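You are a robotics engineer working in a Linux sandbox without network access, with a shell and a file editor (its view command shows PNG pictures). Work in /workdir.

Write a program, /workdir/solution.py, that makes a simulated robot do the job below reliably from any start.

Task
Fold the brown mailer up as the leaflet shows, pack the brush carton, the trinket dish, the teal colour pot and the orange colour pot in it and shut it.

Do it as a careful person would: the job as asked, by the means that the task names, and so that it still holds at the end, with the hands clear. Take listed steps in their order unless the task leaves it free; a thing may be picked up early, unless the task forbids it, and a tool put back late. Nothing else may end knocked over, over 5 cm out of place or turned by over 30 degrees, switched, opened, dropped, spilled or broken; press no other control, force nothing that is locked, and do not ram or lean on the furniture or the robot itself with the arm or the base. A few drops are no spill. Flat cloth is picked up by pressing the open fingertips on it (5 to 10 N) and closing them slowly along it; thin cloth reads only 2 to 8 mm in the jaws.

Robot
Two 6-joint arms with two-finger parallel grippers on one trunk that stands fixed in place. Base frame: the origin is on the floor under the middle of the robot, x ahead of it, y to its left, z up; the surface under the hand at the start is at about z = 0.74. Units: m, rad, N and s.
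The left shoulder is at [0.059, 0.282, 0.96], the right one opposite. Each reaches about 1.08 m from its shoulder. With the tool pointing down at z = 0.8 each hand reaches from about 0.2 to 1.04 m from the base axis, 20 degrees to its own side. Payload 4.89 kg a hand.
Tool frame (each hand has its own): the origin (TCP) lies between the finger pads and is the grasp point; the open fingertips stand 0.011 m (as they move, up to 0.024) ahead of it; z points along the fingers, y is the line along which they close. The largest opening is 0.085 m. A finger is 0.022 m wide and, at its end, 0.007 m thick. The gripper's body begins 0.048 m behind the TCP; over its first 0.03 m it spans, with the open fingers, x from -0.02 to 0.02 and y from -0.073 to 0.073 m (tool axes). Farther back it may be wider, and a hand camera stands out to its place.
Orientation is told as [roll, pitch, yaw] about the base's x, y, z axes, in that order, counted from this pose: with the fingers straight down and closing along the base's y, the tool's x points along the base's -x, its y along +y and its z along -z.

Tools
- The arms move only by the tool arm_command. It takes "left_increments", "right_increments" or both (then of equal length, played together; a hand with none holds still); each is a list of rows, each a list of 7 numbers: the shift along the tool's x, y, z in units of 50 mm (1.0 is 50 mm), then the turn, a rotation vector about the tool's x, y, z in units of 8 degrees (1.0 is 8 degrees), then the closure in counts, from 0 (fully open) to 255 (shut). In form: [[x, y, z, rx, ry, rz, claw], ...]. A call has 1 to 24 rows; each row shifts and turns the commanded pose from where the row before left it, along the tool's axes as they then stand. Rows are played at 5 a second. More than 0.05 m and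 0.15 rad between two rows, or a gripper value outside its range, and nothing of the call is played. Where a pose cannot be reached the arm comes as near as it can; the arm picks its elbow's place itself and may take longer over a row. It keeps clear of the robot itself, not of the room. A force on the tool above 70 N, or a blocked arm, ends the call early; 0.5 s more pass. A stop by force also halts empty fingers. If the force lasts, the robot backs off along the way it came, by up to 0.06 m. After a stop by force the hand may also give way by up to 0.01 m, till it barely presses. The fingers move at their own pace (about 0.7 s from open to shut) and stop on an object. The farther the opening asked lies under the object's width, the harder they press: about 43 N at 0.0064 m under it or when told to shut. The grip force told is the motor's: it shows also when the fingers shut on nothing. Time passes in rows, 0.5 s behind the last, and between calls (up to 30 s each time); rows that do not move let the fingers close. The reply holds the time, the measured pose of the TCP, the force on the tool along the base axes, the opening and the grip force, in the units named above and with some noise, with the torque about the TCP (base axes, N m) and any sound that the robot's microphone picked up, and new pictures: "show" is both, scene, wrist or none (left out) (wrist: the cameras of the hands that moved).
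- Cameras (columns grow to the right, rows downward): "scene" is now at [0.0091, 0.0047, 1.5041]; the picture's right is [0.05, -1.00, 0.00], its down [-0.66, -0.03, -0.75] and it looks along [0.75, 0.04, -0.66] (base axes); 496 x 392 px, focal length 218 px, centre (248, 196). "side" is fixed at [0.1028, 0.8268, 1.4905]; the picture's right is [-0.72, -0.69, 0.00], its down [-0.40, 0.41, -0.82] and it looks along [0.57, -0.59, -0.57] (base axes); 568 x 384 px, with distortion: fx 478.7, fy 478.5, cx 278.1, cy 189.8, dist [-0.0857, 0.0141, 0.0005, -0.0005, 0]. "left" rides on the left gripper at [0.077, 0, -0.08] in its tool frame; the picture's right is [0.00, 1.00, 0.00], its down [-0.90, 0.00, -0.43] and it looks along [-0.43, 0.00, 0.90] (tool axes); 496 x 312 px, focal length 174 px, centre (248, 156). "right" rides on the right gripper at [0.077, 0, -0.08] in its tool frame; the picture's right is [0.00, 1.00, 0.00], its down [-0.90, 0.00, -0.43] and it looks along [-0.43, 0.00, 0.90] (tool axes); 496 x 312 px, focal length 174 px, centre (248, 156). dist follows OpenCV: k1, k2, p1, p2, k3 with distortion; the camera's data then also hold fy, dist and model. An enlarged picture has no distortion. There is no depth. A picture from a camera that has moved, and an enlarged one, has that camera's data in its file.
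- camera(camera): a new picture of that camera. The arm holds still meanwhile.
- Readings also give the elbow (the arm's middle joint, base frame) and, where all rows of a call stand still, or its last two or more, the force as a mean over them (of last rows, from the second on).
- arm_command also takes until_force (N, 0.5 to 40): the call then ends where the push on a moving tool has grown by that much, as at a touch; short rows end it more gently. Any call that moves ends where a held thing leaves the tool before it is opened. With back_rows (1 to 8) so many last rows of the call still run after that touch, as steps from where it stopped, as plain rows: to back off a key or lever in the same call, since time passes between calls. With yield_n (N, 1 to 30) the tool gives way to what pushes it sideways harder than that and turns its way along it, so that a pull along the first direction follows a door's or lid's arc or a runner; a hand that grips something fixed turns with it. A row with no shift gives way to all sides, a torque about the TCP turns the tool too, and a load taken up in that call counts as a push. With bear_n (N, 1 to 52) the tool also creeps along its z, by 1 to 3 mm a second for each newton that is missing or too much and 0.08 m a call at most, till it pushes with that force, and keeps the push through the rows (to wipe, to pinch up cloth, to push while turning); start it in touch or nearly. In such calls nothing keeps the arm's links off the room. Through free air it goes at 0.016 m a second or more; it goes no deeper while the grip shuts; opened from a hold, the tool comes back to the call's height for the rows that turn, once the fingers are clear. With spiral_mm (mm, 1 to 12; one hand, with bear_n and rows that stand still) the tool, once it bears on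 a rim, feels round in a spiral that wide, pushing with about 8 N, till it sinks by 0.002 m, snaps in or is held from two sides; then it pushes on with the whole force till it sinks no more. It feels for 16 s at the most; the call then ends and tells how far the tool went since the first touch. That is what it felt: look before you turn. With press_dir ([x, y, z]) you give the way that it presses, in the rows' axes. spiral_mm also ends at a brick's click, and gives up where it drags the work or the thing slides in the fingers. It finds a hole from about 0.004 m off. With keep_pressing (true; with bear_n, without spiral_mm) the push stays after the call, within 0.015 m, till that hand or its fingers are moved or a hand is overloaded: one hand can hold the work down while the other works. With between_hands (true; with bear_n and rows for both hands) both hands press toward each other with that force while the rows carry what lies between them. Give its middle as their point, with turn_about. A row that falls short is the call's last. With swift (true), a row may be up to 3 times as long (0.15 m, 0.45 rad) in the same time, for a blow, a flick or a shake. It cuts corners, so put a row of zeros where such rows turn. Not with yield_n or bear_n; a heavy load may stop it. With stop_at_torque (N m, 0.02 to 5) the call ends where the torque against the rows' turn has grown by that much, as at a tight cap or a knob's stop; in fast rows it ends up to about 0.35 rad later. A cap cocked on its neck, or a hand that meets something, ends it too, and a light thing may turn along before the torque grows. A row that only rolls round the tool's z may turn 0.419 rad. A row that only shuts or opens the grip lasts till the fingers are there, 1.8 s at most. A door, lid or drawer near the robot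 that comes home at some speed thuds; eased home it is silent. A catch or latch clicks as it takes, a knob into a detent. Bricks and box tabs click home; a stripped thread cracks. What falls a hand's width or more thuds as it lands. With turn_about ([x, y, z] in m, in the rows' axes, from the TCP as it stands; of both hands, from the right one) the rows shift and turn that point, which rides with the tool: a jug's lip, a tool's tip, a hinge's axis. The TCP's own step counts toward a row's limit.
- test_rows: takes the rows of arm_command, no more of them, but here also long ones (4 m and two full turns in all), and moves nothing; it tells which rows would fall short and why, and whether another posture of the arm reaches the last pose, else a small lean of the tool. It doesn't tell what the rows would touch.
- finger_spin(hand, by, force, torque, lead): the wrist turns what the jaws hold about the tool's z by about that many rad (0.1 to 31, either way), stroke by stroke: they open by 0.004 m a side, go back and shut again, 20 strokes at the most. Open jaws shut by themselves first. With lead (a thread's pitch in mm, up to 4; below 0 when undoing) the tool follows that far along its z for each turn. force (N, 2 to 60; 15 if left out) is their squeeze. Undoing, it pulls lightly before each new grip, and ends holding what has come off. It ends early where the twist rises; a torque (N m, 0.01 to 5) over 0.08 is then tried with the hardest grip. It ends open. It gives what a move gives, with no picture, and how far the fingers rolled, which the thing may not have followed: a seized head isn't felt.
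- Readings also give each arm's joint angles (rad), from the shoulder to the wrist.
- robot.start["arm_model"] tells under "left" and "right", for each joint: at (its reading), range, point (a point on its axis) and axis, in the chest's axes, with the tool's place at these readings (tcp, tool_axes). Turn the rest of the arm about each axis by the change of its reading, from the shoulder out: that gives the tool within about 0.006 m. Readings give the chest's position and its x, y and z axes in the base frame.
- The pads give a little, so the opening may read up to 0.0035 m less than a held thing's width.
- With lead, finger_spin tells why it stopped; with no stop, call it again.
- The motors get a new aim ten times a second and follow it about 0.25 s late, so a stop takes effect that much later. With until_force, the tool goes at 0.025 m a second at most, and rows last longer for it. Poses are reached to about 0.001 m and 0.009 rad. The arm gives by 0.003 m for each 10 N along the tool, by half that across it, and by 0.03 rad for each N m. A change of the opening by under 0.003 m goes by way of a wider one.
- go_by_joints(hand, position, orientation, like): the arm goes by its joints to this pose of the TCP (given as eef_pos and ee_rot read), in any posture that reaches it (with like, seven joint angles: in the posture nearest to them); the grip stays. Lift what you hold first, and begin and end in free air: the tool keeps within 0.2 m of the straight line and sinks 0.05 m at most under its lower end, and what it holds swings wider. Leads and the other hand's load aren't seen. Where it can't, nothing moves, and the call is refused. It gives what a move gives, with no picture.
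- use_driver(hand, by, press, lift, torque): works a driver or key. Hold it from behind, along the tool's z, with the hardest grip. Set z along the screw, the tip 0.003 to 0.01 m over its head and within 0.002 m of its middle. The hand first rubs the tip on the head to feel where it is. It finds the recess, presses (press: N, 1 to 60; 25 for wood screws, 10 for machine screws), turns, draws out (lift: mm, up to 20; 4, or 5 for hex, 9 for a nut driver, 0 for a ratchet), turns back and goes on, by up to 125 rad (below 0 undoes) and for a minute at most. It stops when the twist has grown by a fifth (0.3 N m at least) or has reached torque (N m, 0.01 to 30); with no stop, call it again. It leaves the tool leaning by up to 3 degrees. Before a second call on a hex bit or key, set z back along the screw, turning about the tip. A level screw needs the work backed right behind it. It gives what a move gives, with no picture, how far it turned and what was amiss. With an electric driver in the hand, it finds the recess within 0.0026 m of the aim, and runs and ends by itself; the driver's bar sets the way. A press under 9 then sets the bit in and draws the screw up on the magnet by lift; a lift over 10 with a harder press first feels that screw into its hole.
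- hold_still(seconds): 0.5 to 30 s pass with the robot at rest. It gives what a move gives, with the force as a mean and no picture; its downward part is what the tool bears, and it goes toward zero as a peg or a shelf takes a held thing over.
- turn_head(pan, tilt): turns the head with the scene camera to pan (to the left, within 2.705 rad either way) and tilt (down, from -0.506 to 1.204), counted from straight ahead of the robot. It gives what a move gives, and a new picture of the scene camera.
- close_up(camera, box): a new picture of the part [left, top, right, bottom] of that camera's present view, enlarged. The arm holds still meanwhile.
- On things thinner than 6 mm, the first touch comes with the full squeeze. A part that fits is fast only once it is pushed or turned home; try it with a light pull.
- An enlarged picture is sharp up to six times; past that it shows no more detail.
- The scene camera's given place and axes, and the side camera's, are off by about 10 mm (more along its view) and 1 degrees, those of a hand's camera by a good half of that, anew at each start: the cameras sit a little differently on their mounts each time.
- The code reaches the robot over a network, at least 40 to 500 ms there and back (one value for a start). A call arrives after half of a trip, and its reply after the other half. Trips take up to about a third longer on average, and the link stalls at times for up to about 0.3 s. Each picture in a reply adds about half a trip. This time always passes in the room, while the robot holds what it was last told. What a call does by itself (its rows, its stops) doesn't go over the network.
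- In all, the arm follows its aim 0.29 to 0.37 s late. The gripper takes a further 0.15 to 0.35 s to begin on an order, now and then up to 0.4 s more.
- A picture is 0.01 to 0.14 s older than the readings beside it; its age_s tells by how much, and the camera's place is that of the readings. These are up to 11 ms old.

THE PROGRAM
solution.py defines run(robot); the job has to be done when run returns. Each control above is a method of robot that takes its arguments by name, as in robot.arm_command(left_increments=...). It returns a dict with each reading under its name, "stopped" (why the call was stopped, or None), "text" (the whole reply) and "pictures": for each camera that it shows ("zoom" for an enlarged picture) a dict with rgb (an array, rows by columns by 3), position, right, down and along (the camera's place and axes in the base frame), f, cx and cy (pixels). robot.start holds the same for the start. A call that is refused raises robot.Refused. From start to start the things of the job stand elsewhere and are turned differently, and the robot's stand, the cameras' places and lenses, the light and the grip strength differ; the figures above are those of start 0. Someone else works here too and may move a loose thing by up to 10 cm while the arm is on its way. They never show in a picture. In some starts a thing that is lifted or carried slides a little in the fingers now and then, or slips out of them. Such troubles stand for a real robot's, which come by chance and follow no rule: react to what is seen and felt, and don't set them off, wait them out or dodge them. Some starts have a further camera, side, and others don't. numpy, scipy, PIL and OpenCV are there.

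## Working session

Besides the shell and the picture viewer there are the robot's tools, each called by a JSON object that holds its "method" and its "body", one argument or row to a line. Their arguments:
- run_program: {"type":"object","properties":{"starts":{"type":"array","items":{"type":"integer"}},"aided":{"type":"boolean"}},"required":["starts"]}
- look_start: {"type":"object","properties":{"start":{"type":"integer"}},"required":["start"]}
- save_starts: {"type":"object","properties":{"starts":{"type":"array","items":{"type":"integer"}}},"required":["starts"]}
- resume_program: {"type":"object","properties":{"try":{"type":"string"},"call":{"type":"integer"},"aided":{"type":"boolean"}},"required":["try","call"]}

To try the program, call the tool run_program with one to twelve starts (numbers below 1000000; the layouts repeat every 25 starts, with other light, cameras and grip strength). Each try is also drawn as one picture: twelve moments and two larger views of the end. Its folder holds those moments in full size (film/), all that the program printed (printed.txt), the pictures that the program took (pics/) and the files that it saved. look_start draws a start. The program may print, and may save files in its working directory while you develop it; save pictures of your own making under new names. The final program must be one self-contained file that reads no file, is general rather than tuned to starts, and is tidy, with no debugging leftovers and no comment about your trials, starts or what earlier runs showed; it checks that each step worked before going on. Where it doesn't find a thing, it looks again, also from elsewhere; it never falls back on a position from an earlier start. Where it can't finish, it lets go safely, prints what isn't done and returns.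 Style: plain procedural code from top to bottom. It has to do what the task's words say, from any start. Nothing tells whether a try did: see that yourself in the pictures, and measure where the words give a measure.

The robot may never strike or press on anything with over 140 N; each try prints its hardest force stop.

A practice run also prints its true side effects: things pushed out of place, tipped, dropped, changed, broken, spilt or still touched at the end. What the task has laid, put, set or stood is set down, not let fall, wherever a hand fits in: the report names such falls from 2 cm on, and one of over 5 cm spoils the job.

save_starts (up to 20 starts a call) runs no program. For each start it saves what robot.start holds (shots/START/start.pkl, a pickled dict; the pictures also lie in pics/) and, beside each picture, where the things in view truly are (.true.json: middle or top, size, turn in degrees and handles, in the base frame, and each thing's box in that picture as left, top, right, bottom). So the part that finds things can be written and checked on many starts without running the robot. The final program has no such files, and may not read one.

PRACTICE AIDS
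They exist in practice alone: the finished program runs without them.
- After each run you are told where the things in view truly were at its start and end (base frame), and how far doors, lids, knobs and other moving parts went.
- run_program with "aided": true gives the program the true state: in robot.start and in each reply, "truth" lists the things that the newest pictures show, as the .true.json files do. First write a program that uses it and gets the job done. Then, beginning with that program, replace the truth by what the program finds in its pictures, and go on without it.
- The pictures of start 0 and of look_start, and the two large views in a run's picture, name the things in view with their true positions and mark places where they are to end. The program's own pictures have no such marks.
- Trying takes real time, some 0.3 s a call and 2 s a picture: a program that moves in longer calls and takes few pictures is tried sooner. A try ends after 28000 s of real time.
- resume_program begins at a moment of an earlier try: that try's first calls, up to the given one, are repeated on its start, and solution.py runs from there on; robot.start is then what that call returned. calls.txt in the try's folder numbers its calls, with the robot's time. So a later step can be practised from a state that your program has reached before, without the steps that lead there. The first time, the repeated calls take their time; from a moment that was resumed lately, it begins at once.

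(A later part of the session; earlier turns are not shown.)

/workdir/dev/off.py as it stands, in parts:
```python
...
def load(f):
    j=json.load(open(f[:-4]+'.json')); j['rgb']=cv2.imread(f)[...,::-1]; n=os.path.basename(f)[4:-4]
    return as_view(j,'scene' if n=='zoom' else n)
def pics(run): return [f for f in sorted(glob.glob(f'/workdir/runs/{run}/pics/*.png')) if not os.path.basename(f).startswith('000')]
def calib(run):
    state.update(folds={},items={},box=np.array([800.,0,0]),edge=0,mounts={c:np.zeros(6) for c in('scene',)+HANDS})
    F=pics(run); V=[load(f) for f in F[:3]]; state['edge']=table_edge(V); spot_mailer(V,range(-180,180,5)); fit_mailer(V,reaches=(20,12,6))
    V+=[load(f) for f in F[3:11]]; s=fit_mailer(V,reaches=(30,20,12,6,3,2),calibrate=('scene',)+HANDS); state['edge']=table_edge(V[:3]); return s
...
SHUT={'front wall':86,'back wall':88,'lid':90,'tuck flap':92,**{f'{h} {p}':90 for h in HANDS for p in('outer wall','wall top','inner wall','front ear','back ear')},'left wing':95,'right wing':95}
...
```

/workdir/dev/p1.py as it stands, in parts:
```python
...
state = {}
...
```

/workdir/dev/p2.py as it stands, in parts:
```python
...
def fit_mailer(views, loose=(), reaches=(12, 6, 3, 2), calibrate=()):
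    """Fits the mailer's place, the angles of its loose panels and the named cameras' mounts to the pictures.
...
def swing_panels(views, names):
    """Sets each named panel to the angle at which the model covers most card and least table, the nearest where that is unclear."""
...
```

{"method": "run_program", "body": {
  "starts": [137,138,139,140,141,142,143,144,150,151]
}}

```text
start 137: the program ran to its end; ended at 1110 s after 591 calls; force stops 0; side effects: none; picture: runs/094_start137/film.png
truly, at the start (base frame, m): brown mailer middle [0.74, -0.018, 0.741], turned -82.0 degrees; brush carton middle [0.691, 0.245, 0.749], turned -25.0 degrees; brown mailer inside top [0.744, -0.017, 0.742], turned -82.0 degrees; trinket dish middle [1.0, 0.278, 0.75], turned -88.0 degrees; colour pot middle [0.975, -0.193, 0.75], turned -106.0 degrees; colour pot middle [0.88, -0.216, 0.75], turned 148.0 degrees; letter d block middle [0.68, 0.505, 0.76], turned 94.0 degrees; letter a block middle [0.74, 0.505, 0.76], turned -85.0 degrees; letter e block middle [0.68, 0.555, 0.76], turned -93.0 degrees; brown mailer left inner wall middle [0.714, 0.157, 0.741], turned to 0.0 degrees (shut 90.0, open 0.0); brown mailer right front ear middle [0.676, -0.141, 0.741], turned to -0.0 degrees (shut 90.0, open 0.0); brass thumb nut middle [0.83, 0.415, 0.746], turned -90.0 degrees; letter m block middle [0.74, 0.555, 0.76], turned -92.0 degrees; brown mailer left wall top middle [0.719, 0.128, 0.741], turned to 0.0 degrees (shut 90.0, open 0.0); brown mailer right inner wall middle [0.766, -0.192, 0.741], turned to 0.0 degrees (shut 90.0, open 0.0); brown mailer right wall top middle [0.762, -0.163, 0.741], turned to 0.0 degrees (shut 90.0, open 0.0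)
truly, at the end (base frame, m): brown mailer middle [0.662, 0.001, 0.741], turned -89.0 degrees; brush carton middle [0.696, 0.021, 0.751], turned -89.0 degrees; brown mailer inside top [0.666, 0.001, 0.742], turned -89.0 degrees; trinket dish middle [0.648, 0.019, 0.752], turned -82.0 degrees; colour pot middle [0.685, -0.048, 0.752], turned -101.0 degrees; colour pot middle [0.642, -0.047, 0.752], turned 151.0 degrees; letter d block middle [0.68, 0.505, 0.76], turned 94.0 degrees; pouring collar middle [0.69, -0.45, 0.746], turned -90.0 degrees; plaster cup model middle [0.685, -0.545, 0.766], turned -90.0 degrees; letter e block middle [0.68, 0.555, 0.76], turned -93.0 degrees; letter h block middle [0.68, 0.605, 0.76], turned -87.0 degrees; letter a block middle [0.74, 0.505, 0.76], turned -85.0 degrees; letter m block middle [0.74, 0.555, 0.76], turned -92.0 degrees; type tray middle [0.71, 0.605, 0.745], turned -90.0 degrees; foot ring middle [0.69, -0.63, 0.745], turned -90.0 degrees; letter a block middle [0.68, 0.655, 0.76], turned -94.0 degrees
truly, parts that move: brown mailer left inner wall turns from 90 (shut) to 0 (open) degrees: 0 at the start, 0 to 105.8 on the way, 91.1 at the end; brown mailer right front ear turns from 90 (shut) to 0 (open) degrees: -0 at the start, -42 to 169.7 on the way, 89.5 at the end; brown mailer left wall top turns from 90 (shut) to 0 (open) degrees: 0 at the start, 0 to 100.5 on the way, 88.1 at the end; brown mailer right inner wall turns from 90 (shut) to 0 (open) degrees: 0 at the start, 0 to 105.2 on the way, 91.6 at the end; brown mailer right wall top turns from 90 (shut) to 0 (open) degrees: 0 at the start, 0 to 101 on the way, 87.6 at the end; brown mailer front wall turns from 90 (shut) to 0 (open) degrees: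 0 at the start, 0 to 156.2 on the way, 86.1 at the end; brown mailer back wall turns from 90 (shut) to 0 (open) degrees: -0 at the start, -0 to 155.9 on the way, 91.4 at the end; brown mailer left outer wall turns from 90 (shut) to 0 (open) degrees: -0 at the start, -0.2 to 91.8 on the way, 89.5 at the end
The mailer is folded, packed and shut.

start 138: the program ran to its end; ended at 1000 s after 610 calls; force stops 0; side effects: none; picture: runs/094_start138/film.png
truly, at the start (base frame, m): brown mailer middle [0.889, -0.032, 0.741], turned 69.0 degrees; brush carton middle [0.787, 0.274, 0.749], turned 131.0 degrees; brown mailer inside top [0.885, -0.031, 0.742], turned 69.0 degrees; trinket dish middle [0.914, 0.277, 0.75], turned 149.0 degrees; colour pot middle [0.807, -0.336, 0.75], turned 6.0 degrees; colour pot middle [0.818, -0.268, 0.75], turned 56.0 degrees; brown mailer tuck flap middle [0.661, 0.054, 0.741], turned to -0.0 degrees (shut 90.0, open 0.0); pouring collar middle [0.69, -0.45, 0.746], turned -90.0 degrees; brown mailer left inner wall middle [0.826, -0.197, 0.741], turned to 0.0 degrees (shut 90.0, open 0.0); mould key middle [0.785, -0.423, 0.748], turned -90.0 degrees; brown mailer left back ear middle [0.773, -0.109, 0.741], turned to 0.0 degrees (shut 90.0, open 0.0); brown mailer left lid wing middle [0.696, -0.069, 0.741], turned to 0.0 degrees (shut 90.0, open 0.0); brown mailer left wall top middle [0.837, -0.17, 0.741], turned to 0.0 degrees (shut 90.0, open 0.0); brown mailer left outer wall middle [0.847, -0.143, 0.741], turned to -0.0 degrees (shut 90.0, open 0.0); mould key middle [0.84, -0.418, 0.748], turned -90.0 degrees; brown mailer right lid wing middle [0.769, 0.123, 0.741], turned to 0.0 degrees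 (shut 90.0, open 0.0)
truly, at the end (base frame, m): brown mailer middle [0.665, 0.001, 0.741], turned -91.0 degrees; brush carton middle [0.699, 0.021, 0.751], turned 91.0 degrees; brown mailer inside top [0.669, 0.001, 0.742], turned -91.0 degrees; trinket dish middle [0.652, 0.022, 0.752], turned 148.0 degrees; colour pot middle [0.687, -0.047, 0.752], turned -17.0 degrees; colour pot middle [0.645, -0.047, 0.752], turned 56.0 degrees; letter d block middle [0.68, 0.505, 0.76], turned 94.0 degrees; pouring collar middle [0.69, -0.45, 0.746], turned -90.0 degrees; plaster cup model middle [0.685, -0.545, 0.766], turned -90.0 degrees; letter e block middle [0.68, 0.555, 0.76], turned -93.0 degrees; letter a block middle [0.74, 0.505, 0.76], turned -85.0 degrees; letter m block middle [0.74, 0.555, 0.76], turned -92.0 degrees; type tray middle [0.71, 0.605, 0.745], turned -90.0 degrees; letter a block middle [0.68, 0.655, 0.76], turned -94.0 degrees; foot ring middle [0.69, -0.63, 0.745], turned -90.0 degrees; mould key middle [0.785, -0.423, 0.748], turned -90.0 degrees
truly, parts that move: brown mailer tuck flap turns from 90 (shut) to 0 (open) degrees: -0 at the start, -0 to 106.9 on the way, 89.4 at the end; brown mailer left inner wall turns from 90 (shut) to 0 (open) degrees: 0 at the start, 0 to 96.2 on the way, 91.8 at the end; brown mailer left back ear turns from 90 (shut) to 0 (open) degrees: 0 at the start, -41.9 to 162.3 on the way, 89.5 at the end; brown mailer left lid wing turns from 90 (shut) to 0 (open) degrees: 0 at the start, -0.3 to 165.3 on the way, 95.4 at the end; brown mailer left wall top turns from 90 (shut) to 0 (open) degrees: 0 at the start, 0 to 100.7 on the way, 87.4 at the end; brown mailer left outer wall turns from 90 (shut) to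 0 (open) degrees: -0 at the start, -0.2 to 91.2 on the way, 89.5 at the end; brown mailer right lid wing turns from 90 (shut) to 0 (open) degrees: 0 at the start, -0.2 to 166.2 on the way, 95.8 at the end; brown mailer lid turns from 90 (shut) to 0 (open) degrees: -0 at the start, -8.4 to 89.8 on the way, 89.8 at the end
pack: what the hand held has slipped out
The mailer is folded, packed and shut.

start 139: the program ran to its end; ended at 1009 s after 602 calls; force stops 0; side effects: none; picture: runs/094_start139/film.png
truly, at the start (base frame, m): brown mailer middle [0.78, 0.056, 0.741], turned -125.0 degrees; brush carton middle [0.736, 0.318, 0.749], turned -109.0 degrees; brown mailer inside top [0.783, 0.054, 0.742], turned -125.0 degrees; trinket dish middle [0.903, 0.287, 0.75], turned 160.0 degrees; colour pot middle [0.731, -0.207, 0.75], turned -135.0 degrees; colour pot middle [0.925, -0.235, 0.75], turned 27.0 degrees; brown mailer right inner wall middle [0.677, -0.087, 0.741], turned to 0.0 degrees (shut 90.0, open 0.0); brown mailer right wall top middle [0.694, -0.064, 0.741], turned to 0.0 degrees (shut 90.0, open 0.0); pouring collar middle [0.69, -0.4, 0.746], turned -90.0 degrees; brown mailer right outer wall middle [0.711, -0.04, 0.741], turned to 0.0 degrees (shut 90.0, open 0.0); brown mailer right back ear middle [0.78, -0.083, 0.741], turned to 0.0 degrees (shut 90.0, open 0.0); mould key middle [0.785, -0.373, 0.748], turned -90.0 degrees; letter d block middle [0.68, 0.555, 0.76], turned 94.0 degrees; letter a block middle [0.74, 0.555, 0.76], turned -85.0 degrees; brown mailer right front ear middle [0.648, 0.011, 0.741], turned to -0.0 degrees (shut 90.0, open 0.0); brass thumb nut middle [0.83, 0.465, 0.746],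 turned -90.0 degrees
truly, at the end (base frame, m): brown mailer middle [0.664, 0.029, 0.741], turned -91.0 degrees; brush carton middle [0.699, 0.051, 0.751], turned 89.0 degrees; brown mailer inside top [0.668, 0.028, 0.742], turned -91.0 degrees; trinket dish middle [0.652, 0.047, 0.752], turned 158.0 degrees; colour pot middle [0.685, -0.021, 0.752], turned -136.0 degrees; colour pot middle [0.643, -0.02, 0.752], turned 28.0 degrees; plaster cup model middle [0.685, -0.495, 0.766], turned -90.0 degrees; pouring collar middle [0.69, -0.4, 0.746], turned -90.0 degrees; letter d block middle [0.68, 0.555, 0.76], turned 94.0 degrees; letter e block middle [0.68, 0.605, 0.76], turned -93.0 degrees; foot ring middle [0.69, -0.58, 0.745], turned -90.0 degrees; letter a block middle [0.74, 0.555, 0.76], turned -85.0 degrees; letter h block middle [0.68, 0.655, 0.76], turned -87.0 degrees; letter m block middle [0.74, 0.605, 0.76], turned -92.0 degrees; type tray middle [0.71, 0.655, 0.745], turned -90.0 degrees; letter a block middle [0.68, 0.705, 0.76], turned -94.0 degrees
truly, parts that move: brown mailer right inner wall turns from 90 (shut) to 0 (open) degrees: 0 at the start, 0 to 105.7 on the way, 92.1 at the end; brown mailer right wall top turns from 90 (shut) to 0 (open) degrees: 0 at the start, 0 to 91.5 on the way, 87.2 at the end; brown mailer right outer wall turns from 90 (shut) to 0 (open) degrees: 0 at the start, -0.2 to 91.8 on the way, 89.5 at the end; brown mailer right back ear turns from 90 (shut) to 0 (open) degrees: 0 at the start, -43.6 to 160.9 on the way, 89.5 at the end; brown mailer right front ear turns from 90 (shut) to 0 (open) degrees: -0 at the start, -47.8 to 167.5 on the way, 89.5 at the end; brown mailer back wall turns from 90 (shut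) to 0 (open) degrees: -0 at the start, -0.1 to 156.2 on the way, 91.4 at the end; brown mailer front wall turns from 90 (shut) to 0 (open) degrees: 0 at the start, 0 to 157.6 on the way, 85.8 at the end; brown mailer lid turns from 90 (shut) to 0 (open) degrees: -0 at the start, -5.8 to 90 on the way, 90 at the end
press_lid: the lid does not stay shut
The mailer is folded, packed and shut.

start 140: the program ran to its end; ended at 859 s after 611 calls; force stops 0; side effects: none; picture: runs/094_start140/film.png
truly, at the start (base frame, m): brown mailer middle [0.729, -0.059, 0.741], turned -64.0 degrees; brush carton middle [0.678, 0.327, 0.749], turned 105.0 degrees; brown mailer inside top [0.732, -0.057, 0.742], turned -64.0 degrees; trinket dish middle [0.867, 0.157, 0.75], turned -127.0 degrees; colour pot middle [0.88, -0.355, 0.75], turned 83.0 degrees; colour pot middle [0.701, -0.344, 0.75], turned 170.0 degrees; brown mailer left inner wall middle [0.651, 0.099, 0.741], turned to 0.0 degrees (shut 90.0, open 0.0); brown mailer left wall top middle [0.663, 0.073, 0.741], turned to 0.0 degrees (shut 90.0, open 0.0); brown mailer right front ear middle [0.706, -0.196, 0.741], turned to -0.0 degrees (shut 90.0, open 0.0); brown mailer left back ear middle [0.752, 0.079, 0.741], turned to 0.0 degrees (shut 90.0, open 0.0); brown mailer left outer wall middle [0.676, 0.047, 0.741], turned to 0.0 degrees (shut 90.0, open 0.0); letter d block middle [0.68, 0.455, 0.76], turned 94.0 degrees; brass thumb nut middle [0.83, 0.365, 0.746], turned -90.0 degrees; letter a block middle [0.74, 0.455, 0.76], turned -85.0 degrees; brown mailer left lid wing middle [0.833, 0.107, 0.741], turned to -0.0 degrees (shut 90.0, open 0.0); brown mailer front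 wall middle [0.655, -0.096, 0.741], turned to -0.0 degrees (shut 90.0, open 0.0)
truly, at the end (base frame, m): brown mailer middle [0.66, -0.028, 0.741], turned -89.0 degrees; brush carton middle [0.693, -0.01, 0.751], turned 89.0 degrees; brown mailer inside top [0.664, -0.028, 0.742], turned -89.0 degrees; trinket dish middle [0.646, -0.011, 0.752], turned -128.0 degrees; colour pot middle [0.681, -0.077, 0.752], turned 80.0 degrees; colour pot middle [0.639, -0.078, 0.752], turned 172.0 degrees; letter d block middle [0.68, 0.455, 0.76], turned 94.0 degrees; letter e block middle [0.68, 0.505, 0.76], turned -93.0 degrees; pouring collar middle [0.69, -0.5, 0.746], turned -90.0 degrees; letter h block middle [0.68, 0.555, 0.76], turned -87.0 degrees; letter a block middle [0.74, 0.455, 0.76], turned -85.0 degrees; plaster cup model middle [0.685, -0.595, 0.766], turned -90.0 degrees; letter m block middle [0.74, 0.505, 0.76], turned -92.0 degrees; type tray middle [0.71, 0.555, 0.745], turned -90.0 degrees; letter k block middle [0.74, 0.555, 0.76], turned -86.0 degrees; mould key middle [0.785, -0.473, 0.748], turned -90.0 degrees
truly, parts that move: brown mailer left inner wall turns from 90 (shut) to 0 (open) degrees: 0 at the start, 0 to 108 on the way, 91.7 at the end; brown mailer left wall top turns from 90 (shut) to 0 (open) degrees: 0 at the start, 0 to 95.8 on the way, 87.5 at the end; brown mailer right front ear turns from 90 (shut) to 0 (open) degrees: -0 at the start, -42.3 to 164.1 on the way, 89.5 at the end; brown mailer left back ear turns from 90 (shut) to 0 (open) degrees: 0 at the start, -39.9 to 165.8 on the way, 89.5 at the end; brown mailer left outer wall turns from 90 (shut) to 0 (open) degrees: 0 at the start, -0.2 to 92.2 on the way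, 89.5 at the end; brown mailer left lid wing turns from 90 (shut) to 0 (open) degrees: -0 at the start, -0.2 to 166.8 on the way, 95.6 at the end; brown mailer front wall turns from 90 (shut) to 0 (open) degrees: -0 at the start, -0 to 156.3 on the way, 85.9 at the end; brown mailer left front ear turns from 90 (shut) to 0 (open) degrees: -0 at the start, -42.3 to 163.8 on the way, 89.6 at the end
pack: what the hand held has slipped out
The mailer is folded, packed and shut.

start 141: the program ran to its end; ended at 933 s after 566 calls; force stops 0; side effects: none; picture: runs/094_start141/film.png
truly, at the start (base frame, m): brown mailer middle [0.704, -0.083, 0.741], turned -89.0 degrees; brush carton middle [0.694, 0.261, 0.749], turned -156.0 degrees; brown mailer inside top [0.708, -0.083, 0.742], turned -89.0 degrees; trinket dish middle [0.912, 0.156, 0.75], turned 25.0 degrees; colour pot middle [0.976, -0.249, 0.75], turned -16.0 degrees; colour pot middle [0.851, -0.302, 0.75], turned 145.0 degrees; brown mailer right inner wall middle [0.707, -0.26, 0.741], turned to 0.0 degrees (shut 90.0, open 0.0); brown mailer right front ear middle [0.624, -0.198, 0.741], turned to -0.0 degrees (shut 90.0, open 0.0); brown mailer right wall top middle [0.706, -0.231, 0.741], turned to 0.0 degrees (shut 90.0, open 0.0); brown mailer right outer wall middle [0.706, -0.201, 0.741], turned to 0.0 degrees (shut 90.0, open 0.0); brown mailer left front ear middle [0.62, 0.028, 0.741], turned to -0.0 degrees (shut 90.0, open 0.0); brown mailer left inner wall middle [0.701, 0.093, 0.741], turned to 0.0 degrees (shut 90.0, open 0.0); brown mailer left wall top middle [0.701, 0.064, 0.741], turned to 0.0 degrees (shut 90.0, open 0.0); brown mailer right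 back ear middle [0.787, -0.195, 0.741], turned to 0.0 degrees (shut 90.0, open 0.0); brown mailer left outer wall middle [0.702, 0.035, 0.741], turned to -0.0 degrees (shut 90.0, open 0.0); brown mailer front wall middle [0.621, -0.085, 0.741], turned to 0.0 degrees (shut 90.0, open 0.0)
truly, at the end (base frame, m): brown mailer middle [0.659, -0.04, 0.741], turned -89.0 degrees; brush carton middle [0.695, -0.018, 0.751], turned 92.0 degrees; brown mailer inside top [0.663, -0.04, 0.742], turned -89.0 degrees; trinket dish middle [0.647, -0.021, 0.752], turned 27.0 degrees; colour pot middle [0.682, -0.091, 0.752], turned -14.0 degrees; colour pot middle [0.64, -0.088, 0.752], turned 146.0 degrees; letter e block middle [0.68, 0.455, 0.76], turned -93.0 degrees; letter d block middle [0.68, 0.405, 0.76], turned 94.0 degrees; letter h block middle [0.68, 0.505, 0.76], turned -87.0 degrees; letter a block middle [0.68, 0.555, 0.76], turned -94.0 degrees; pouring collar middle [0.69, -0.55, 0.746], turned -90.0 degrees; type tray middle [0.71, 0.505, 0.745], turned -90.0 degrees; letter m block middle [0.74, 0.455, 0.76], turned -92.0 degrees; letter a block middle [0.74, 0.405, 0.76], turned -85.0 degrees; letter k block middle [0.74, 0.505, 0.76], turned -86.0 degrees; letter d block middle [0.74, 0.555, 0.76], turned 87.0 degrees
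truly, parts that move: brown mailer right inner wall turns from 90 (shut) to 0 (open) degrees: 0 at the start, 0 to 106.7 on the way, 92 at the end; brown mailer right front ear turns from 90 (shut) to 0 (open) degrees: -0 at the start, -46.5 to 166.5 on the way, 89.5 at the end; brown mailer right wall top turns from 90 (shut) to 0 (open) degrees: 0 at the start, 0 to 99.7 on the way, 87.2 at the end; brown mailer right outer wall turns from 90 (shut) to 0 (open) degrees: 0 at the start, 0 to 91.1 on the way, 89.5 at the end; brown mailer left front ear turns from 90 (shut) to 0 (open) degrees: -0 at the start, -46.5 to 167 on the way, 89.7 at the end; brown mailer left inner wall turns from 90 (shut) to 0 (open) degrees: 0 at the start, 0 to 100 on the way, 91.8 at the end; brown mailer left wall top turns from 90 (shut) to 0 (open) degrees: 0 at the start, 0 to 101.5 on the way, 87.4 at the end; brown mailer right back ear turns from 90 (shut) to 0 (open) degrees: 0 at the start, -41.9 to 164.6 on the way, 89.5 at the end
The mailer is folded, packed and shut.

start 142: the program ran to its end; ended at 903 s after 607 calls; force stops 0; side effects: none; picture: runs/094_start142/film.png
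truly, at the start (base frame, m): brown mailer middle [0.787, -0.039, 0.741], turned -58.0 degrees; brush carton middle [0.737, 0.28, 0.749], turned 47.0 degrees; brown mailer inside top [0.791, -0.037, 0.742], turned -58.0 degrees; trinket dish middle [0.874, 0.232, 0.75], turned 171.0 degrees; colour pot middle [0.82, -0.278, 0.75], turned -50.0 degrees; colour pot middle [0.684, -0.228, 0.75], turned -68.0 degrees; brown mailer front wall middle [0.717, -0.082, 0.741], turned to 0.0 degrees (shut 90.0, open 0.0); brown mailer right front ear middle [0.778, -0.178, 0.741], turned to -0.0 degrees (shut 90.0, open 0.0); pouring collar middle [0.69, -0.45, 0.746], turned -90.0 degrees; letter h block middle [0.68, 0.605, 0.76], turned -87.0 degrees; letter a block middle [0.68, 0.655, 0.76], turned -94.0 degrees; letter e block middle [0.68, 0.555, 0.76], turned -93.0 degrees; brown mailer left front ear middle [0.658, 0.014, 0.741], turned to -0.0 degrees (shut 90.0, open 0.0); mould key middle [0.785, -0.423, 0.748], turned -90.0 degrees; letter d block middle [0.68, 0.505, 0.76], turned 94.0 degrees; brown mailer right outer wall middle [0.849, -0.139, 0.741], turned to 0.0 degrees (shut 90.0, open 0.0)
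truly, at the end (base frame, m): brown mailer middle [0.662, 0.003, 0.741], turned -89.0 degrees; brush carton middle [0.696, 0.026, 0.751], turned -88.0 degrees; brown mailer inside top [0.666, 0.003, 0.742], turned -89.0 degrees; trinket dish middle [0.648, 0.022, 0.752], turned 172.0 degrees; colour pot middle [0.685, -0.045, 0.752], turned -48.0 degrees; colour pot middle [0.642, -0.047, 0.752], turned -65.0 degrees; letter d block middle [0.68, 0.505, 0.76], turned 94.0 degrees; pouring collar middle [0.69, -0.45, 0.746], turned -90.0 degrees; plaster cup model middle [0.685, -0.545, 0.766], turned -90.0 degrees; letter e block middle [0.68, 0.555, 0.76], turned -93.0 degrees; letter h block middle [0.68, 0.605, 0.76], turned -87.0 degrees; letter a block middle [0.74, 0.505, 0.76], turned -85.0 degrees; letter m block middle [0.74, 0.555, 0.76], turned -92.0 degrees; type tray middle [0.71, 0.605, 0.745], turned -90.0 degrees; foot ring middle [0.69, -0.63, 0.745], turned -90.0 degrees; letter a block middle [0.68, 0.655, 0.76], turned -94.0 degrees
truly, parts that move: brown mailer front wall turns from 90 (shut) to 0 (open) degrees: 0 at the start, 0 to 156.3 on the way, 85.8 at the end; brown mailer right front ear turns from 90 (shut) to 0 (open) degrees: -0 at the start, -42.3 to 163.6 on the way, 89.5 at the end; brown mailer left front ear turns from 90 (shut) to 0 (open) degrees: -0 at the start, -42.3 to 165.9 on the way, 89.7 at the end; brown mailer right outer wall turns from 90 (shut) to 0 (open) degrees: 0 at the start, -0.1 to 90.8 on the way, 89.5 at the end; brown mailer left outer wall turns from 90 (shut) to 0 (open) degrees: -0 at the start, -0.2 to 91.5 on the way, 89.5 at the end; brown mailer back wall turns from 90 (shut) to 0 (open) degrees: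 -0 at the start, -0 to 155.7 on the way, 91.4 at the end; brown mailer left wall top turns from 90 (shut) to 0 (open) degrees: 0 at the start, 0 to 101.9 on the way, 87.7 at the end; brown mailer left back ear turns from 90 (shut) to 0 (open) degrees: 0 at the start, -41.5 to 162.8 on the way, 89.5 at the end
The mailer is folded, packed and shut.

start 143: the program ran to its end; ended at 856 s after 610 calls; force stops 0; side effects: none; picture: runs/094_start143/film.png
truly, at the start (base frame, m): brown mailer middle [0.725, 0.008, 0.741], turned -125.0 degrees; brush carton middle [0.687, 0.32, 0.749], turned 108.0 degrees; brown mailer inside top [0.728, 0.006, 0.742], turned -125.0 degrees; trinket dish middle [0.895, 0.328, 0.75], turned -39.0 degrees; colour pot middle [1.026, -0.113, 0.75], turned -74.0 degrees; colour pot middle [0.838, -0.339, 0.75], turned 119.0 degrees; brown mailer right inner wall middle [0.625, -0.137, 0.741], turned to 0.0 degrees (shut 90.0, open 0.0); brown mailer right wall top middle [0.641, -0.114, 0.741], turned to -0.0 degrees (shut 90.0, open 0.0); brown mailer right outer wall middle [0.658, -0.089, 0.741], turned to -0.0 degrees (shut 90.0, open 0.0); brown mailer right back ear middle [0.728, -0.131, 0.741], turned to 0.0 degrees (shut 90.0, open 0.0); brown mailer right front ear middle [0.594, -0.039, 0.741], turned to -0.0 degrees (shut 90.0, open 0.0); brown mailer left front ear middle [0.722, 0.147, 0.741], turned to -0.0 degrees (shut 90.0, open 0.0); brown mailer right lid wing middle [0.804, -0.171, 0.741], turned to 0.0 degrees (shut 90.0, open 0.0); brown mailer front wall middle [0.657, 0.055, 0.741], turned to 0.0 degrees (shut 90.0, open 0.0); pouring collar middle [0.69, -0.45, 0.746], turned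 -90.0 degrees; brown mailer left outer wall middle [0.792, 0.105, 0.741], turned to -0.0 degrees (shut 90.0, open 0.0)
truly, at the end (base frame, m): brown mailer middle [0.661, 0.001, 0.741], turned -88.0 degrees; brush carton middle [0.694, 0.021, 0.751], turned 91.0 degrees; brown mailer inside top [0.665, 0.001, 0.742], turned -88.0 degrees; trinket dish middle [0.649, 0.019, 0.752], turned -37.0 degrees; colour pot middle [0.682, -0.05, 0.752], turned -66.0 degrees; colour pot middle [0.644, -0.048, 0.752], turned 114.0 degrees; letter d block middle [0.68, 0.505, 0.76], turned 94.0 degrees; pouring collar middle [0.69, -0.45, 0.746], turned -90.0 degrees; plaster cup model middle [0.685, -0.545, 0.766], turned -90.0 degrees; letter e block middle [0.68, 0.555, 0.76], turned -93.0 degrees; letter h block middle [0.68, 0.605, 0.76], turned -87.0 degrees; letter a block middle [0.74, 0.505, 0.76], turned -85.0 degrees; letter m block middle [0.74, 0.555, 0.76], turned -92.0 degrees; foot ring middle [0.69, -0.63, 0.745], turned -90.0 degrees; type tray middle [0.71, 0.605, 0.745], turned -90.0 degrees; letter a block middle [0.68, 0.655, 0.76], turned -94.0 degrees
truly, parts that move: brown mailer right inner wall turns from 90 (shut) to 0 (open) degrees: 0 at the start, 0 to 92.4 on the way, 91.4 at the end; brown mailer right wall top turns from 90 (shut) to 0 (open) degrees: -0 at the start, -0 to 101.5 on the way, 87.8 at the end; brown mailer right outer wall turns from 90 (shut) to 0 (open) degrees: -0 at the start, -0.1 to 90.7 on the way, 89.5 at the end; brown mailer right back ear turns from 90 (shut) to 0 (open) degrees: 0 at the start, -32.2 to 165.2 on the way, 89.5 at the end; brown mailer right front ear turns from 90 (shut) to 0 (open) degrees: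 -0 at the start, -44.8 to 161.3 on the way, 89.5 at the end; brown mailer left front ear turns from 90 (shut) to 0 (open) degrees: -0 at the start, -44.8 to 164 on the way, 89.6 at the end; brown mailer right lid wing turns from 90 (shut) to 0 (open) degrees: 0 at the start, -0.2 to 166.2 on the way, 95.3 at the end; brown mailer front wall turns from 90 (shut) to 0 (open) degrees: 0 at the start, 0 to 156.9 on the way, 86.1 at the end
pack: what the hand held has slipped out
pack: what the hand held has slipped out
The mailer is folded, packed and shut.

start 144: the program ran to its end; ended at 772 s after 558 calls; force stops 0; side effects: none; picture: runs/094_start144/film.png
truly, at the start (base frame, m): brown mailer middle [0.732, -0.045, 0.741], turned -90.0 degrees; brush carton middle [0.922, 0.244, 0.749], turned -87.0 degrees; brown mailer inside top [0.736, -0.045, 0.742], turned -90.0 degrees; trinket dish middle [0.779, 0.26, 0.75], turned 127.0 degrees; colour pot middle [0.883, -0.266, 0.75], turned 8.0 degrees; colour pot middle [0.692, -0.326, 0.75], turned -62.0 degrees; brown mailer right front ear middle [0.651, -0.158, 0.741], turned to -0.0 degrees (shut 90.0, open 0.0); pouring collar middle [0.69, -0.45, 0.746], turned -90.0 degrees; brown mailer right inner wall middle [0.733, -0.221, 0.741], turned to 0.0 degrees (shut 90.0, open 0.0); brown mailer right wall top middle [0.733, -0.192, 0.741], turned to 0.0 degrees (shut 90.0, open 0.0); brown mailer right outer wall middle [0.733, -0.163, 0.741], turned to -0.0 degrees (shut 90.0, open 0.0); brown mailer left front ear middle [0.65, 0.068, 0.741], turned to -0.0 degrees (shut 90.0, open 0.0); plaster cup model middle [0.685, -0.545, 0.766], turned -90.0 degrees; brown mailer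 front wall middle [0.649, -0.045, 0.741], turned to 0.0 degrees (shut 90.0, open 0.0); mould key middle [0.785, -0.423, 0.748], turned -90.0 degrees; brown mailer left inner wall middle [0.731, 0.132, 0.741], turned to 0.0 degrees (shut 90.0, open 0.0)
truly, at the end (base frame, m): brown mailer middle [0.66, 0.0, 0.741], turned -89.0 degrees; brush carton middle [0.694, 0.021, 0.751], turned -89.0 degrees; brown mailer inside top [0.664, 0.0, 0.742], turned -89.0 degrees; trinket dish middle [0.647, 0.019, 0.752], turned 127.0 degrees; colour pot middle [0.682, -0.048, 0.752], turned 9.0 degrees; colour pot middle [0.639, -0.05, 0.752], turned -62.0 degrees; letter d block middle [0.68, 0.505, 0.76], turned 94.0 degrees; pouring collar middle [0.69, -0.45, 0.746], turned -90.0 degrees; plaster cup model middle [0.685, -0.545, 0.766], turned -90.0 degrees; letter e block middle [0.68, 0.555, 0.76], turned -93.0 degrees; letter h block middle [0.68, 0.605, 0.76], turned -87.0 degrees; letter a block middle [0.74, 0.505, 0.76], turned -85.0 degrees; letter m block middle [0.74, 0.555, 0.76], turned -92.0 degrees; type tray middle [0.71, 0.605, 0.745], turned -90.0 degrees; foot ring middle [0.69, -0.63, 0.745], turned -90.0 degrees; letter a block middle [0.68, 0.655, 0.76], turned -94.0 degrees
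truly, parts that move: brown mailer right front ear turns from 90 (shut) to 0 (open) degrees: -0 at the start, -42.4 to 163.9 on the way, 89.5 at the end; brown mailer right inner wall turns from 90 (shut) to 0 (open) degrees: 0 at the start, 0 to 105.5 on the way, 92 at the end; brown mailer right wall top turns from 90 (shut) to 0 (open) degrees: 0 at the start, 0 to 98.5 on the way, 87.2 at the end; brown mailer right outer wall turns from 90 (shut) to 0 (open) degrees: -0 at the start, -0.2 to 90.8 on the way, 89.5 at the end; brown mailer left front ear turns from 90 (shut) to 0 (open) degrees: -0 at the start, -42.4 to 163.4 on the way, 89.6 at the end; brown mailer front wall turns from 90 (shut) to 0 (open) degrees: 0 at the start, 0 to 156.3 on the way, 85.9 at the end; brown mailer left inner wall turns from 90 (shut) to 0 (open) degrees: 0 at the start, 0 to 106.4 on the way, 91.8 at the end; brown mailer back wall turns from 90 (shut) to 0 (open) degrees: -0 at the start, -0.1 to 155.2 on the way, 91.4 at the end
The mailer is folded, packed and shut.

start 150: the program ran to its end; ended at 822 s after 572 calls; force stops 0; side effects: none; picture: runs/094_start150/film.png
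truly, at the start (base frame, m): brown mailer middle [0.752, 0.048, 0.741], turned -94.0 degrees; brush carton middle [0.725, 0.344, 0.749], turned -128.0 degrees; brown mailer inside top [0.756, 0.048, 0.742], turned -94.0 degrees; trinket dish middle [0.946, 0.316, 0.75], turned -110.0 degrees; colour pot middle [0.817, -0.344, 0.75], turned -179.0 degrees; colour pot middle [0.821, -0.221, 0.75], turned -159.0 degrees; brown mailer left inner wall middle [0.764, 0.224, 0.741], turned to 0.0 degrees (shut 90.0, open 0.0); brown mailer left wall top middle [0.762, 0.195, 0.741], turned to 0.0 degrees (shut 90.0, open 0.0); brown mailer left outer wall middle [0.76, 0.166, 0.741], turned to -0.0 degrees (shut 90.0, open 0.0); brown mailer left front ear middle [0.679, 0.167, 0.741], turned to -0.0 degrees (shut 90.0, open 0.0); mould key middle [0.785, -0.423, 0.748], turned -90.0 degrees; pouring collar middle [0.69, -0.45, 0.746], turned -90.0 degrees; brown mailer left back ear middle [0.841, 0.155, 0.741], turned to 0.0 degrees (shut 90.0, open 0.0); brass thumb nut middle [0.83, 0.415, 0.746], turned -90.0 degrees; mould key middle [0.84, -0.418, 0.748], turned -90.0 degrees; plaster cup model middle [0.685, -0.545, 0.766], turned -90.0 degrees
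truly, at the end (base frame, m): brown mailer middle [0.663, -0.001, 0.741], turned -90.0 degrees; brush carton middle [0.697, 0.02, 0.751], turned 91.0 degrees; brown mailer inside top [0.667, -0.001, 0.742], turned -90.0 degrees; trinket dish middle [0.649, 0.019, 0.752], turned -108.0 degrees; colour pot middle [0.64, -0.049, 0.752], turned -158.0 degrees; letter d block middle [0.68, 0.505, 0.76], turned 94.0 degrees; pouring collar middle [0.69, -0.45, 0.746], turned -90.0 degrees; plaster cup model middle [0.685, -0.545, 0.766], turned -90.0 degrees; letter e block middle [0.68, 0.555, 0.76], turned -93.0 degrees; letter a block middle [0.74, 0.505, 0.76], turned -85.0 degrees; letter h block middle [0.68, 0.605, 0.76], turned -87.0 degrees; letter m block middle [0.74, 0.555, 0.76], turned -92.0 degrees; type tray middle [0.71, 0.605, 0.745], turned -90.0 degrees; foot ring middle [0.69, -0.63, 0.745], turned -90.0 degrees; letter a block middle [0.68, 0.655, 0.76], turned -94.0 degrees; letter k block middle [0.74, 0.605, 0.76], turned -86.0 degrees
truly, parts that move: brown mailer left inner wall turns from 90 (shut) to 0 (open) degrees: 0 at the start, 0 to 108.4 on the way, 91.8 at the end; brown mailer left wall top turns from 90 (shut) to 0 (open) degrees: 0 at the start, 0 to 87.7 on the way, 87.4 at the end; brown mailer left outer wall turns from 90 (shut) to 0 (open) degrees: -0 at the start, -1.2 to 91.8 on the way, 89.5 at the end; brown mailer left front ear turns from 90 (shut) to 0 (open) degrees: -0 at the start, -41.6 to 167.6 on the way, 89.6 at the end; brown mailer left back ear turns from 90 (shut) to 0 (open) degrees: 0 at the start, -27.6 to 161.6 on the way, 89.5 at the end; brown mailer front wall turns from 90 (shut) to 0 (open) degrees: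 0 at the start, 0 to 156.1 on the way, 85.7 at the end; brown mailer right front ear turns from 90 (shut) to 0 (open) degrees: -0 at the start, -41.6 to 164.5 on the way, 89.5 at the end; brown mailer right outer wall turns from 90 (shut) to 0 (open) degrees: 0 at the start, 0 to 91.7 on the way, 89.5 at the end
The mailer is folded, packed and shut.

start 151: the program ran to its end; ended at 812 s after 563 calls; force stops 0; side effects: none; picture: runs/094_start151/film.png
truly, at the start (base frame, m): brown mailer middle [0.758, -0.063, 0.741], turned -76.0 degrees; brush carton middle [0.841, 0.243, 0.749], turned 179.0 degrees; brown mailer inside top [0.761, -0.062, 0.742], turned -76.0 degrees; trinket dish middle [0.878, 0.331, 0.75], turned 77.0 degrees; colour pot middle [0.698, -0.293, 0.75], turned -100.0 degrees; colour pot middle [0.974, -0.205, 0.75], turned 141.0 degrees; letter d block middle [0.68, 0.505, 0.76], turned 94.0 degrees; brown mailer right front ear middle [0.706, -0.192, 0.741], turned to -0.0 degrees (shut 90.0, open 0.0); letter a block middle [0.74, 0.505, 0.76], turned -85.0 degrees; brass thumb nut middle [0.83, 0.415, 0.746], turned -90.0 degrees; brown mailer front wall middle [0.677, -0.083, 0.741], turned to 0.0 degrees (shut 90.0, open 0.0); letter e block middle [0.68, 0.555, 0.76], turned -93.0 degrees; letter m block middle [0.74, 0.555, 0.76], turned -92.0 degrees; brown mailer right outer wall middle [0.786, -0.177, 0.741], turned to -0.0 degrees (shut 90.0, open 0.0); brown mailer right wall top middle [0.793, -0.206, 0.741], turned to 0.0 degrees (shut 90.0, open 0.0); brown mailer right inner wall middle [0.8, -0.234, 0.741], turned to 0.0 degrees (shut 90.0, open 0.0)
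truly, at the end (base frame, m): brown mailer middle [0.662, 0.002, 0.741], turned -89.0 degrees; brush carton middle [0.694, 0.021, 0.751], turned 92.0 degrees; brown mailer inside top [0.666, 0.002, 0.742], turned -89.0 degrees; trinket dish middle [0.649, 0.018, 0.752], turned 76.0 degrees; colour pot middle [0.684, -0.047, 0.752], turned -99.0 degrees; colour pot middle [0.642, -0.048, 0.752], turned 143.0 degrees; letter d block middle [0.68, 0.505, 0.76], turned 94.0 degrees; pouring collar middle [0.69, -0.45, 0.746], turned -90.0 degrees; plaster cup model middle [0.685, -0.545, 0.766], turned -90.0 degrees; letter e block middle [0.68, 0.555, 0.76], turned -93.0 degrees; letter h block middle [0.68, 0.605, 0.76], turned -87.0 degrees; letter a block middle [0.74, 0.505, 0.76], turned -85.0 degrees; letter m block middle [0.74, 0.555, 0.76], turned -92.0 degrees; foot ring middle [0.69, -0.63, 0.745], turned -90.0 degrees; type tray middle [0.71, 0.605, 0.745], turned -90.0 degrees; letter a block middle [0.68, 0.655, 0.76], turned -94.0 degrees
truly, parts that move: brown mailer right front ear turns from 90 (shut) to 0 (open) degrees: -0 at the start, -41.9 to 164.1 on the way, 89.5 at the end; brown mailer front wall turns from 90 (shut) to 0 (open) degrees: 0 at the start, 0 to 156.2 on the way, 85.9 at the end; brown mailer right outer wall turns from 90 (shut) to 0 (open) degrees: -0 at the start, -0 to 91.1 on the way, 89.5 at the end; brown mailer right wall top turns from 90 (shut) to 0 (open) degrees: 0 at the start, 0 to 101.5 on the way, 87.4 at the end; brown mailer right inner wall turns from 90 (shut) to 0 (open) degrees: 0 at the start, 0 to 105.3 on the way, 91.8 at the end; brown mailer left outer wall turns from 90 (shut) to 0 (open) degrees: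 -0 at the start, -0.2 to 91.5 on the way, 89.5 at the end; brown mailer left front ear turns from 90 (shut) to 0 (open) degrees: -0 at the start, -41.9 to 165.5 on the way, 89.5 at the end; brown mailer back wall turns from 90 (shut) to 0 (open) degrees: -0 at the start, -0.1 to 155.2 on the way, 91.4 at the end
The mailer is folded, packed and shut.
```

```bash
cd /workdir; cmp solution.py runs/094_start150/solution.py && echo same; cat > dev/ends.py <<'E'
import sys,glob,cv2,json,numpy as np,os
ims=[]
for run in sorted(glob.glob(f'/workdir/runs/{sys.argv[1]}_*'),key=lambda r:int(r.split('start')[1])):
    F=sorted(glob.glob(run+'/pics/*.png'),key=lambda f:int(os.path.basename(f).split('_')[0]))
    inside=[]
    for f in F:
        if f.endswith(('left.png','right.png')):
            j=json.load(open(f[:-4]+'.json'))
            if abs(j['position'][1])<0.13 and abs(j['right'][0])>0.9 and j['position'][2]<1.03 and f.endswith('left.png'): inside.append(f)
    for f in ([f for f in F if f.endswith('zoom.png')][-1],inside[-1]):
        im=cv2.imread(f)
        if f.endswith('left.png'): im=im[10:240,100:400]
        im=cv2.resize(im,(330,255),interpolation=cv2.INTER_AREA); cv2.putText(im,run.split('_')[-1]+' '+os.path.basename(f)[:-4],(3,14),0,0.5,(0,0,255),1); ims.append(im)
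while len(ims)%4: ims.append(ims[0]*0)
cv2.imwrite('/workdir/view/m.png',np.vstack([np.hstack(ims[i:i+4]) for i in range(0,len(ims),4)]))
E
python dev/ends.py 094
```

```text
same
```

View /workdir/view/m.png

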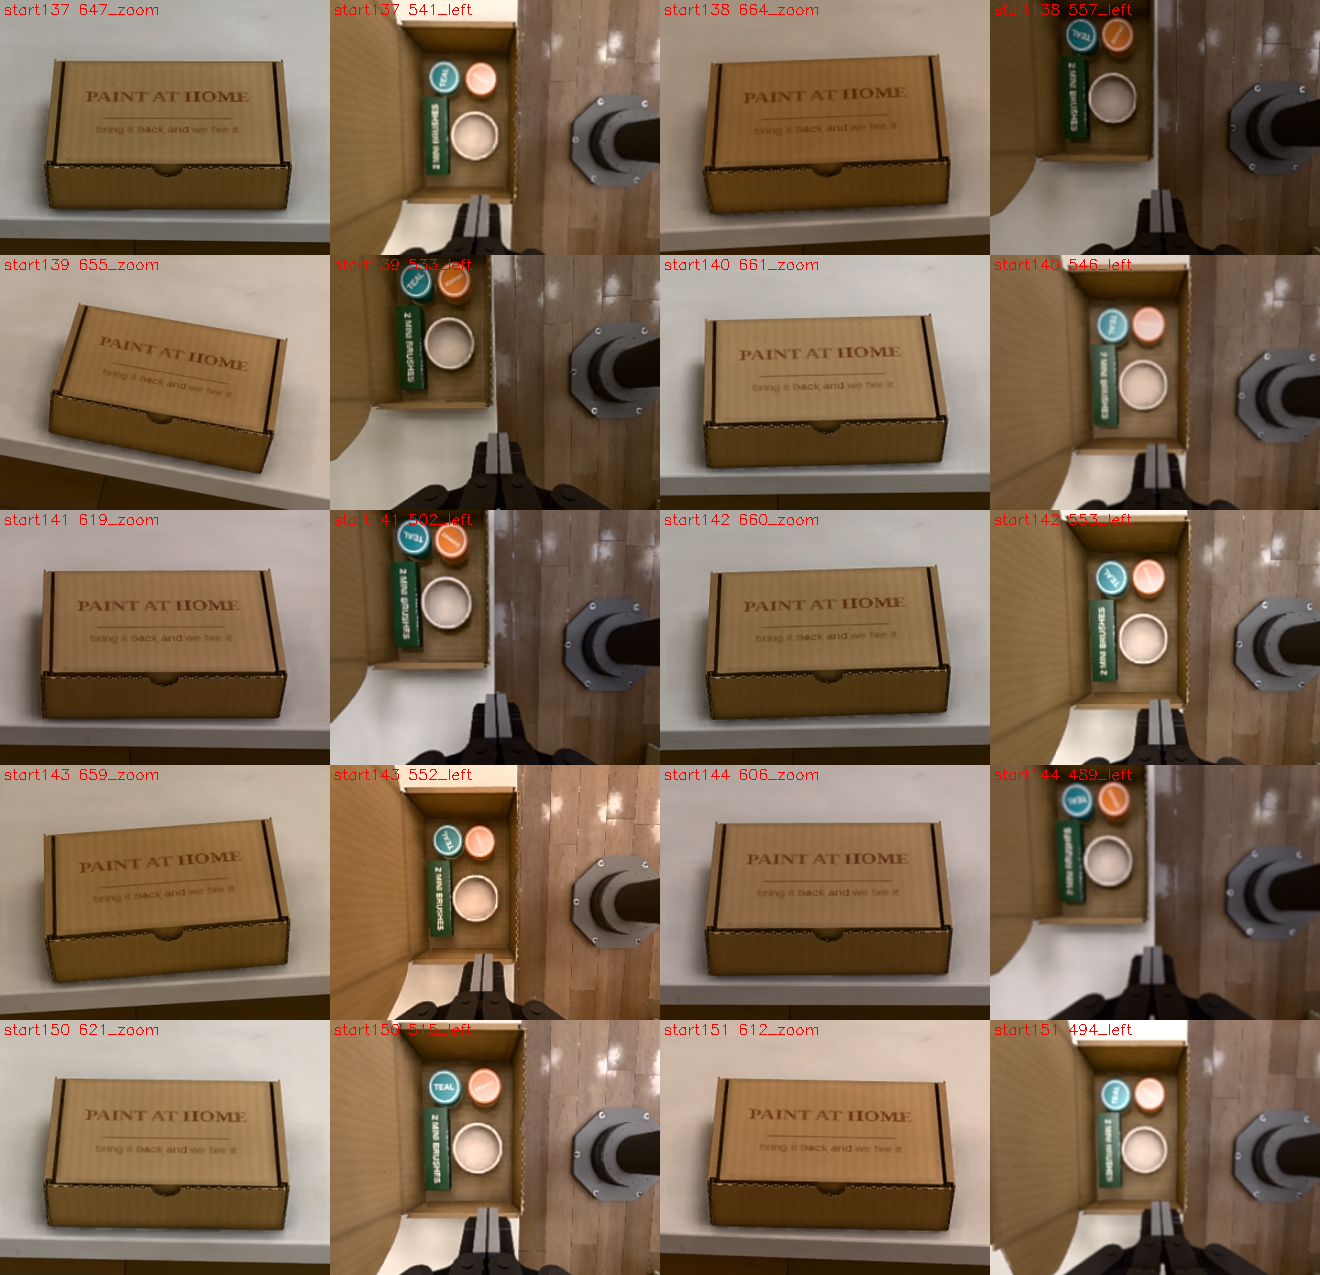

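```bash
cd /workdir; sed -n '/^def fit_mailer/,/^def spot_mailer/p' dev/p2.py | head -90; cat > /tmp/lid.py <<'E'
import sys
exec(open('/workdir/dev/off.py').read())
run=sys.argv[1]; box=[float(x) for x in sys.argv[2].split(',')]
calib(run); F=pics(run); F.sort(key=lambda f:int(os.path.basename(f).split('_')[0]))
Zs=[i for i,f in enumerate(F) if f.endswith('zoom.png')][-(5 if '139' in run else 3):]
out=[]
for k in Zs:
    V=[load(f) for f in F[k:k+3]]; res=[]
    for swing in (True,False):
        state['box']=np.array(box); state['folds']={**SHUT,'back wall':92,'lid':90}
        fit_mailer(V,['lid'],(12,6))
        if swing: swing_panels(V,['lid'])
        s=fit_mailer(V,['lid']); res.append(f"{state['folds']['lid']:.0f}")
    out.append('/'.join(res)+f' s{s:.2f}')
print(run,out)
E
for a in 137:662,1,1 138:665,1,-1 139:664,29,-1 140:660,-28,1 141:659,-40,1 142:662,3,1 143:661,1,2 144:660,0,1 150:663,-1,0 151:662,2,1; do OMP_NUM_THREADS=1 python /tmp/lid.py 094_start${a%%:*} ${a##*:} & done; wait
```

```text
def fit_mailer(views, loose=(), reaches=(12, 6, 3, 2), calibrate=()):
    """Fits the mailer's place, the angles of its loose panels and the named cameras' mounts to the pictures.

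    Gives the share of the expected edge that was found where the fitted model has it.
    """
    def adopt(numbers):
        state["box"] = numbers[:3]
        state["folds"].update(zip(loose, numbers[3:]))
        state["mounts"].update(zip(calibrate, numbers[3 + len(loose):].reshape(-1, 6)))

    def edge_errors():
        points = mark_places(state["box"], state["folds"])[0]
        return np.concatenate([((project(view, points[marks]) - pixels) * normals).sum(axis=1)
                               for view, (marks, pixels, normals, _) in zip(views, matches)])

    def misfit(numbers):
        adopt(numbers)
        return np.concatenate([edge_errors() * weights, (numbers - expected) / spread])

    known = [*state["box"], *(state["folds"].get(name, 0) for name in loose)]
    numbers = np.concatenate([known, *(state["mounts"][camera] for camera in calibrate)])
    expected = np.concatenate([known, np.zeros(6 * len(calibrate))])
    spread = np.array([20, 20, 8] + [10] * len(loose) + [5, 5, 7, 0.6, 0.6, 0.6] * len(calibrate))
    for reach in reaches:
        matches = [match_edges(view, reach) for view in views]
        for _ in range(3):
            weights = 1 / np.sqrt(1 + (edge_errors() / (reach / 4)) ** 2)
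            errors = misfit(numbers)
            slopes = np.stack([misfit(numbers + nudge) - errors for nudge in np.diag(spread) * 1e-3], axis=1) * 1e3
            numbers = numbers - spread * np.linalg.lstsq(slopes, errors, rcond=None)[0]
            adopt(numbers)
    return (abs(edge_errors()) < 1.5).sum() / max(60, sum(match[3] for match in matches))


def swing_panels(views, names):
    """Sets each named panel to the angle at which the model covers most card and least table, the nearest where that is unclear."""
    top = [np.array([(x, y, TABLE_Z) for x, y in rectangle(state["edge"] + 3, 1060, -450, 450)])]
    evidence = [is_card(view["rgb"]) * cover(view, top).astype(np.float32) - is_table(view["rgb"]) for view in views]
    for name in names:
        angles = np.arange(-30, 150, 6)
        scores = -3.0 * abs(angles - state["folds"][name])
        for k, angle in enumerate(angles):
            outlines = panel_outlines(state["box"], {**state["folds"], name: angle})
            scores[k] += sum((cover(view, outlines) * card).sum() for view, card in zip(views, evidence))
        state["folds"][name] = angles[scores.argmax()]


def spot_mailer(views, headings):
094_start141 ['77/90 s0.62', '77/90 s0.61', '90/90 s0.66']
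094_start142 ['76/90 s0.62', '76/90 s0.50', '90/90 s0.65']
094_start137 ['79/90 s0.58', '75/90 s0.58', '90/90 s0.62']
094_start151 ['76/90 s0.61', '76/90 s0.51', '90/90 s0.66']
094_start140 ['76/90 s0.32', '75/90 s0.30', '90/90 s0.37']
094_start143 ['77/90 s0.79', '76/90 s0.74', '90/90 s0.86']
094_start144 ['76/90 s0.80', '76/90 s0.78', '90/90 s0.87']
094_start150 ['75/90 s0.75', '75/90 s0.76', '90/90 s0.82']
094_start138 ['77/90 s0.65', '77/90 s0.67', '90/90 s0.68']
094_start139 ['76/90 s0.67', '77/90 s0.66', '90/90 s0.74', '90/90 s0.72', '90/90 s0.74']
```

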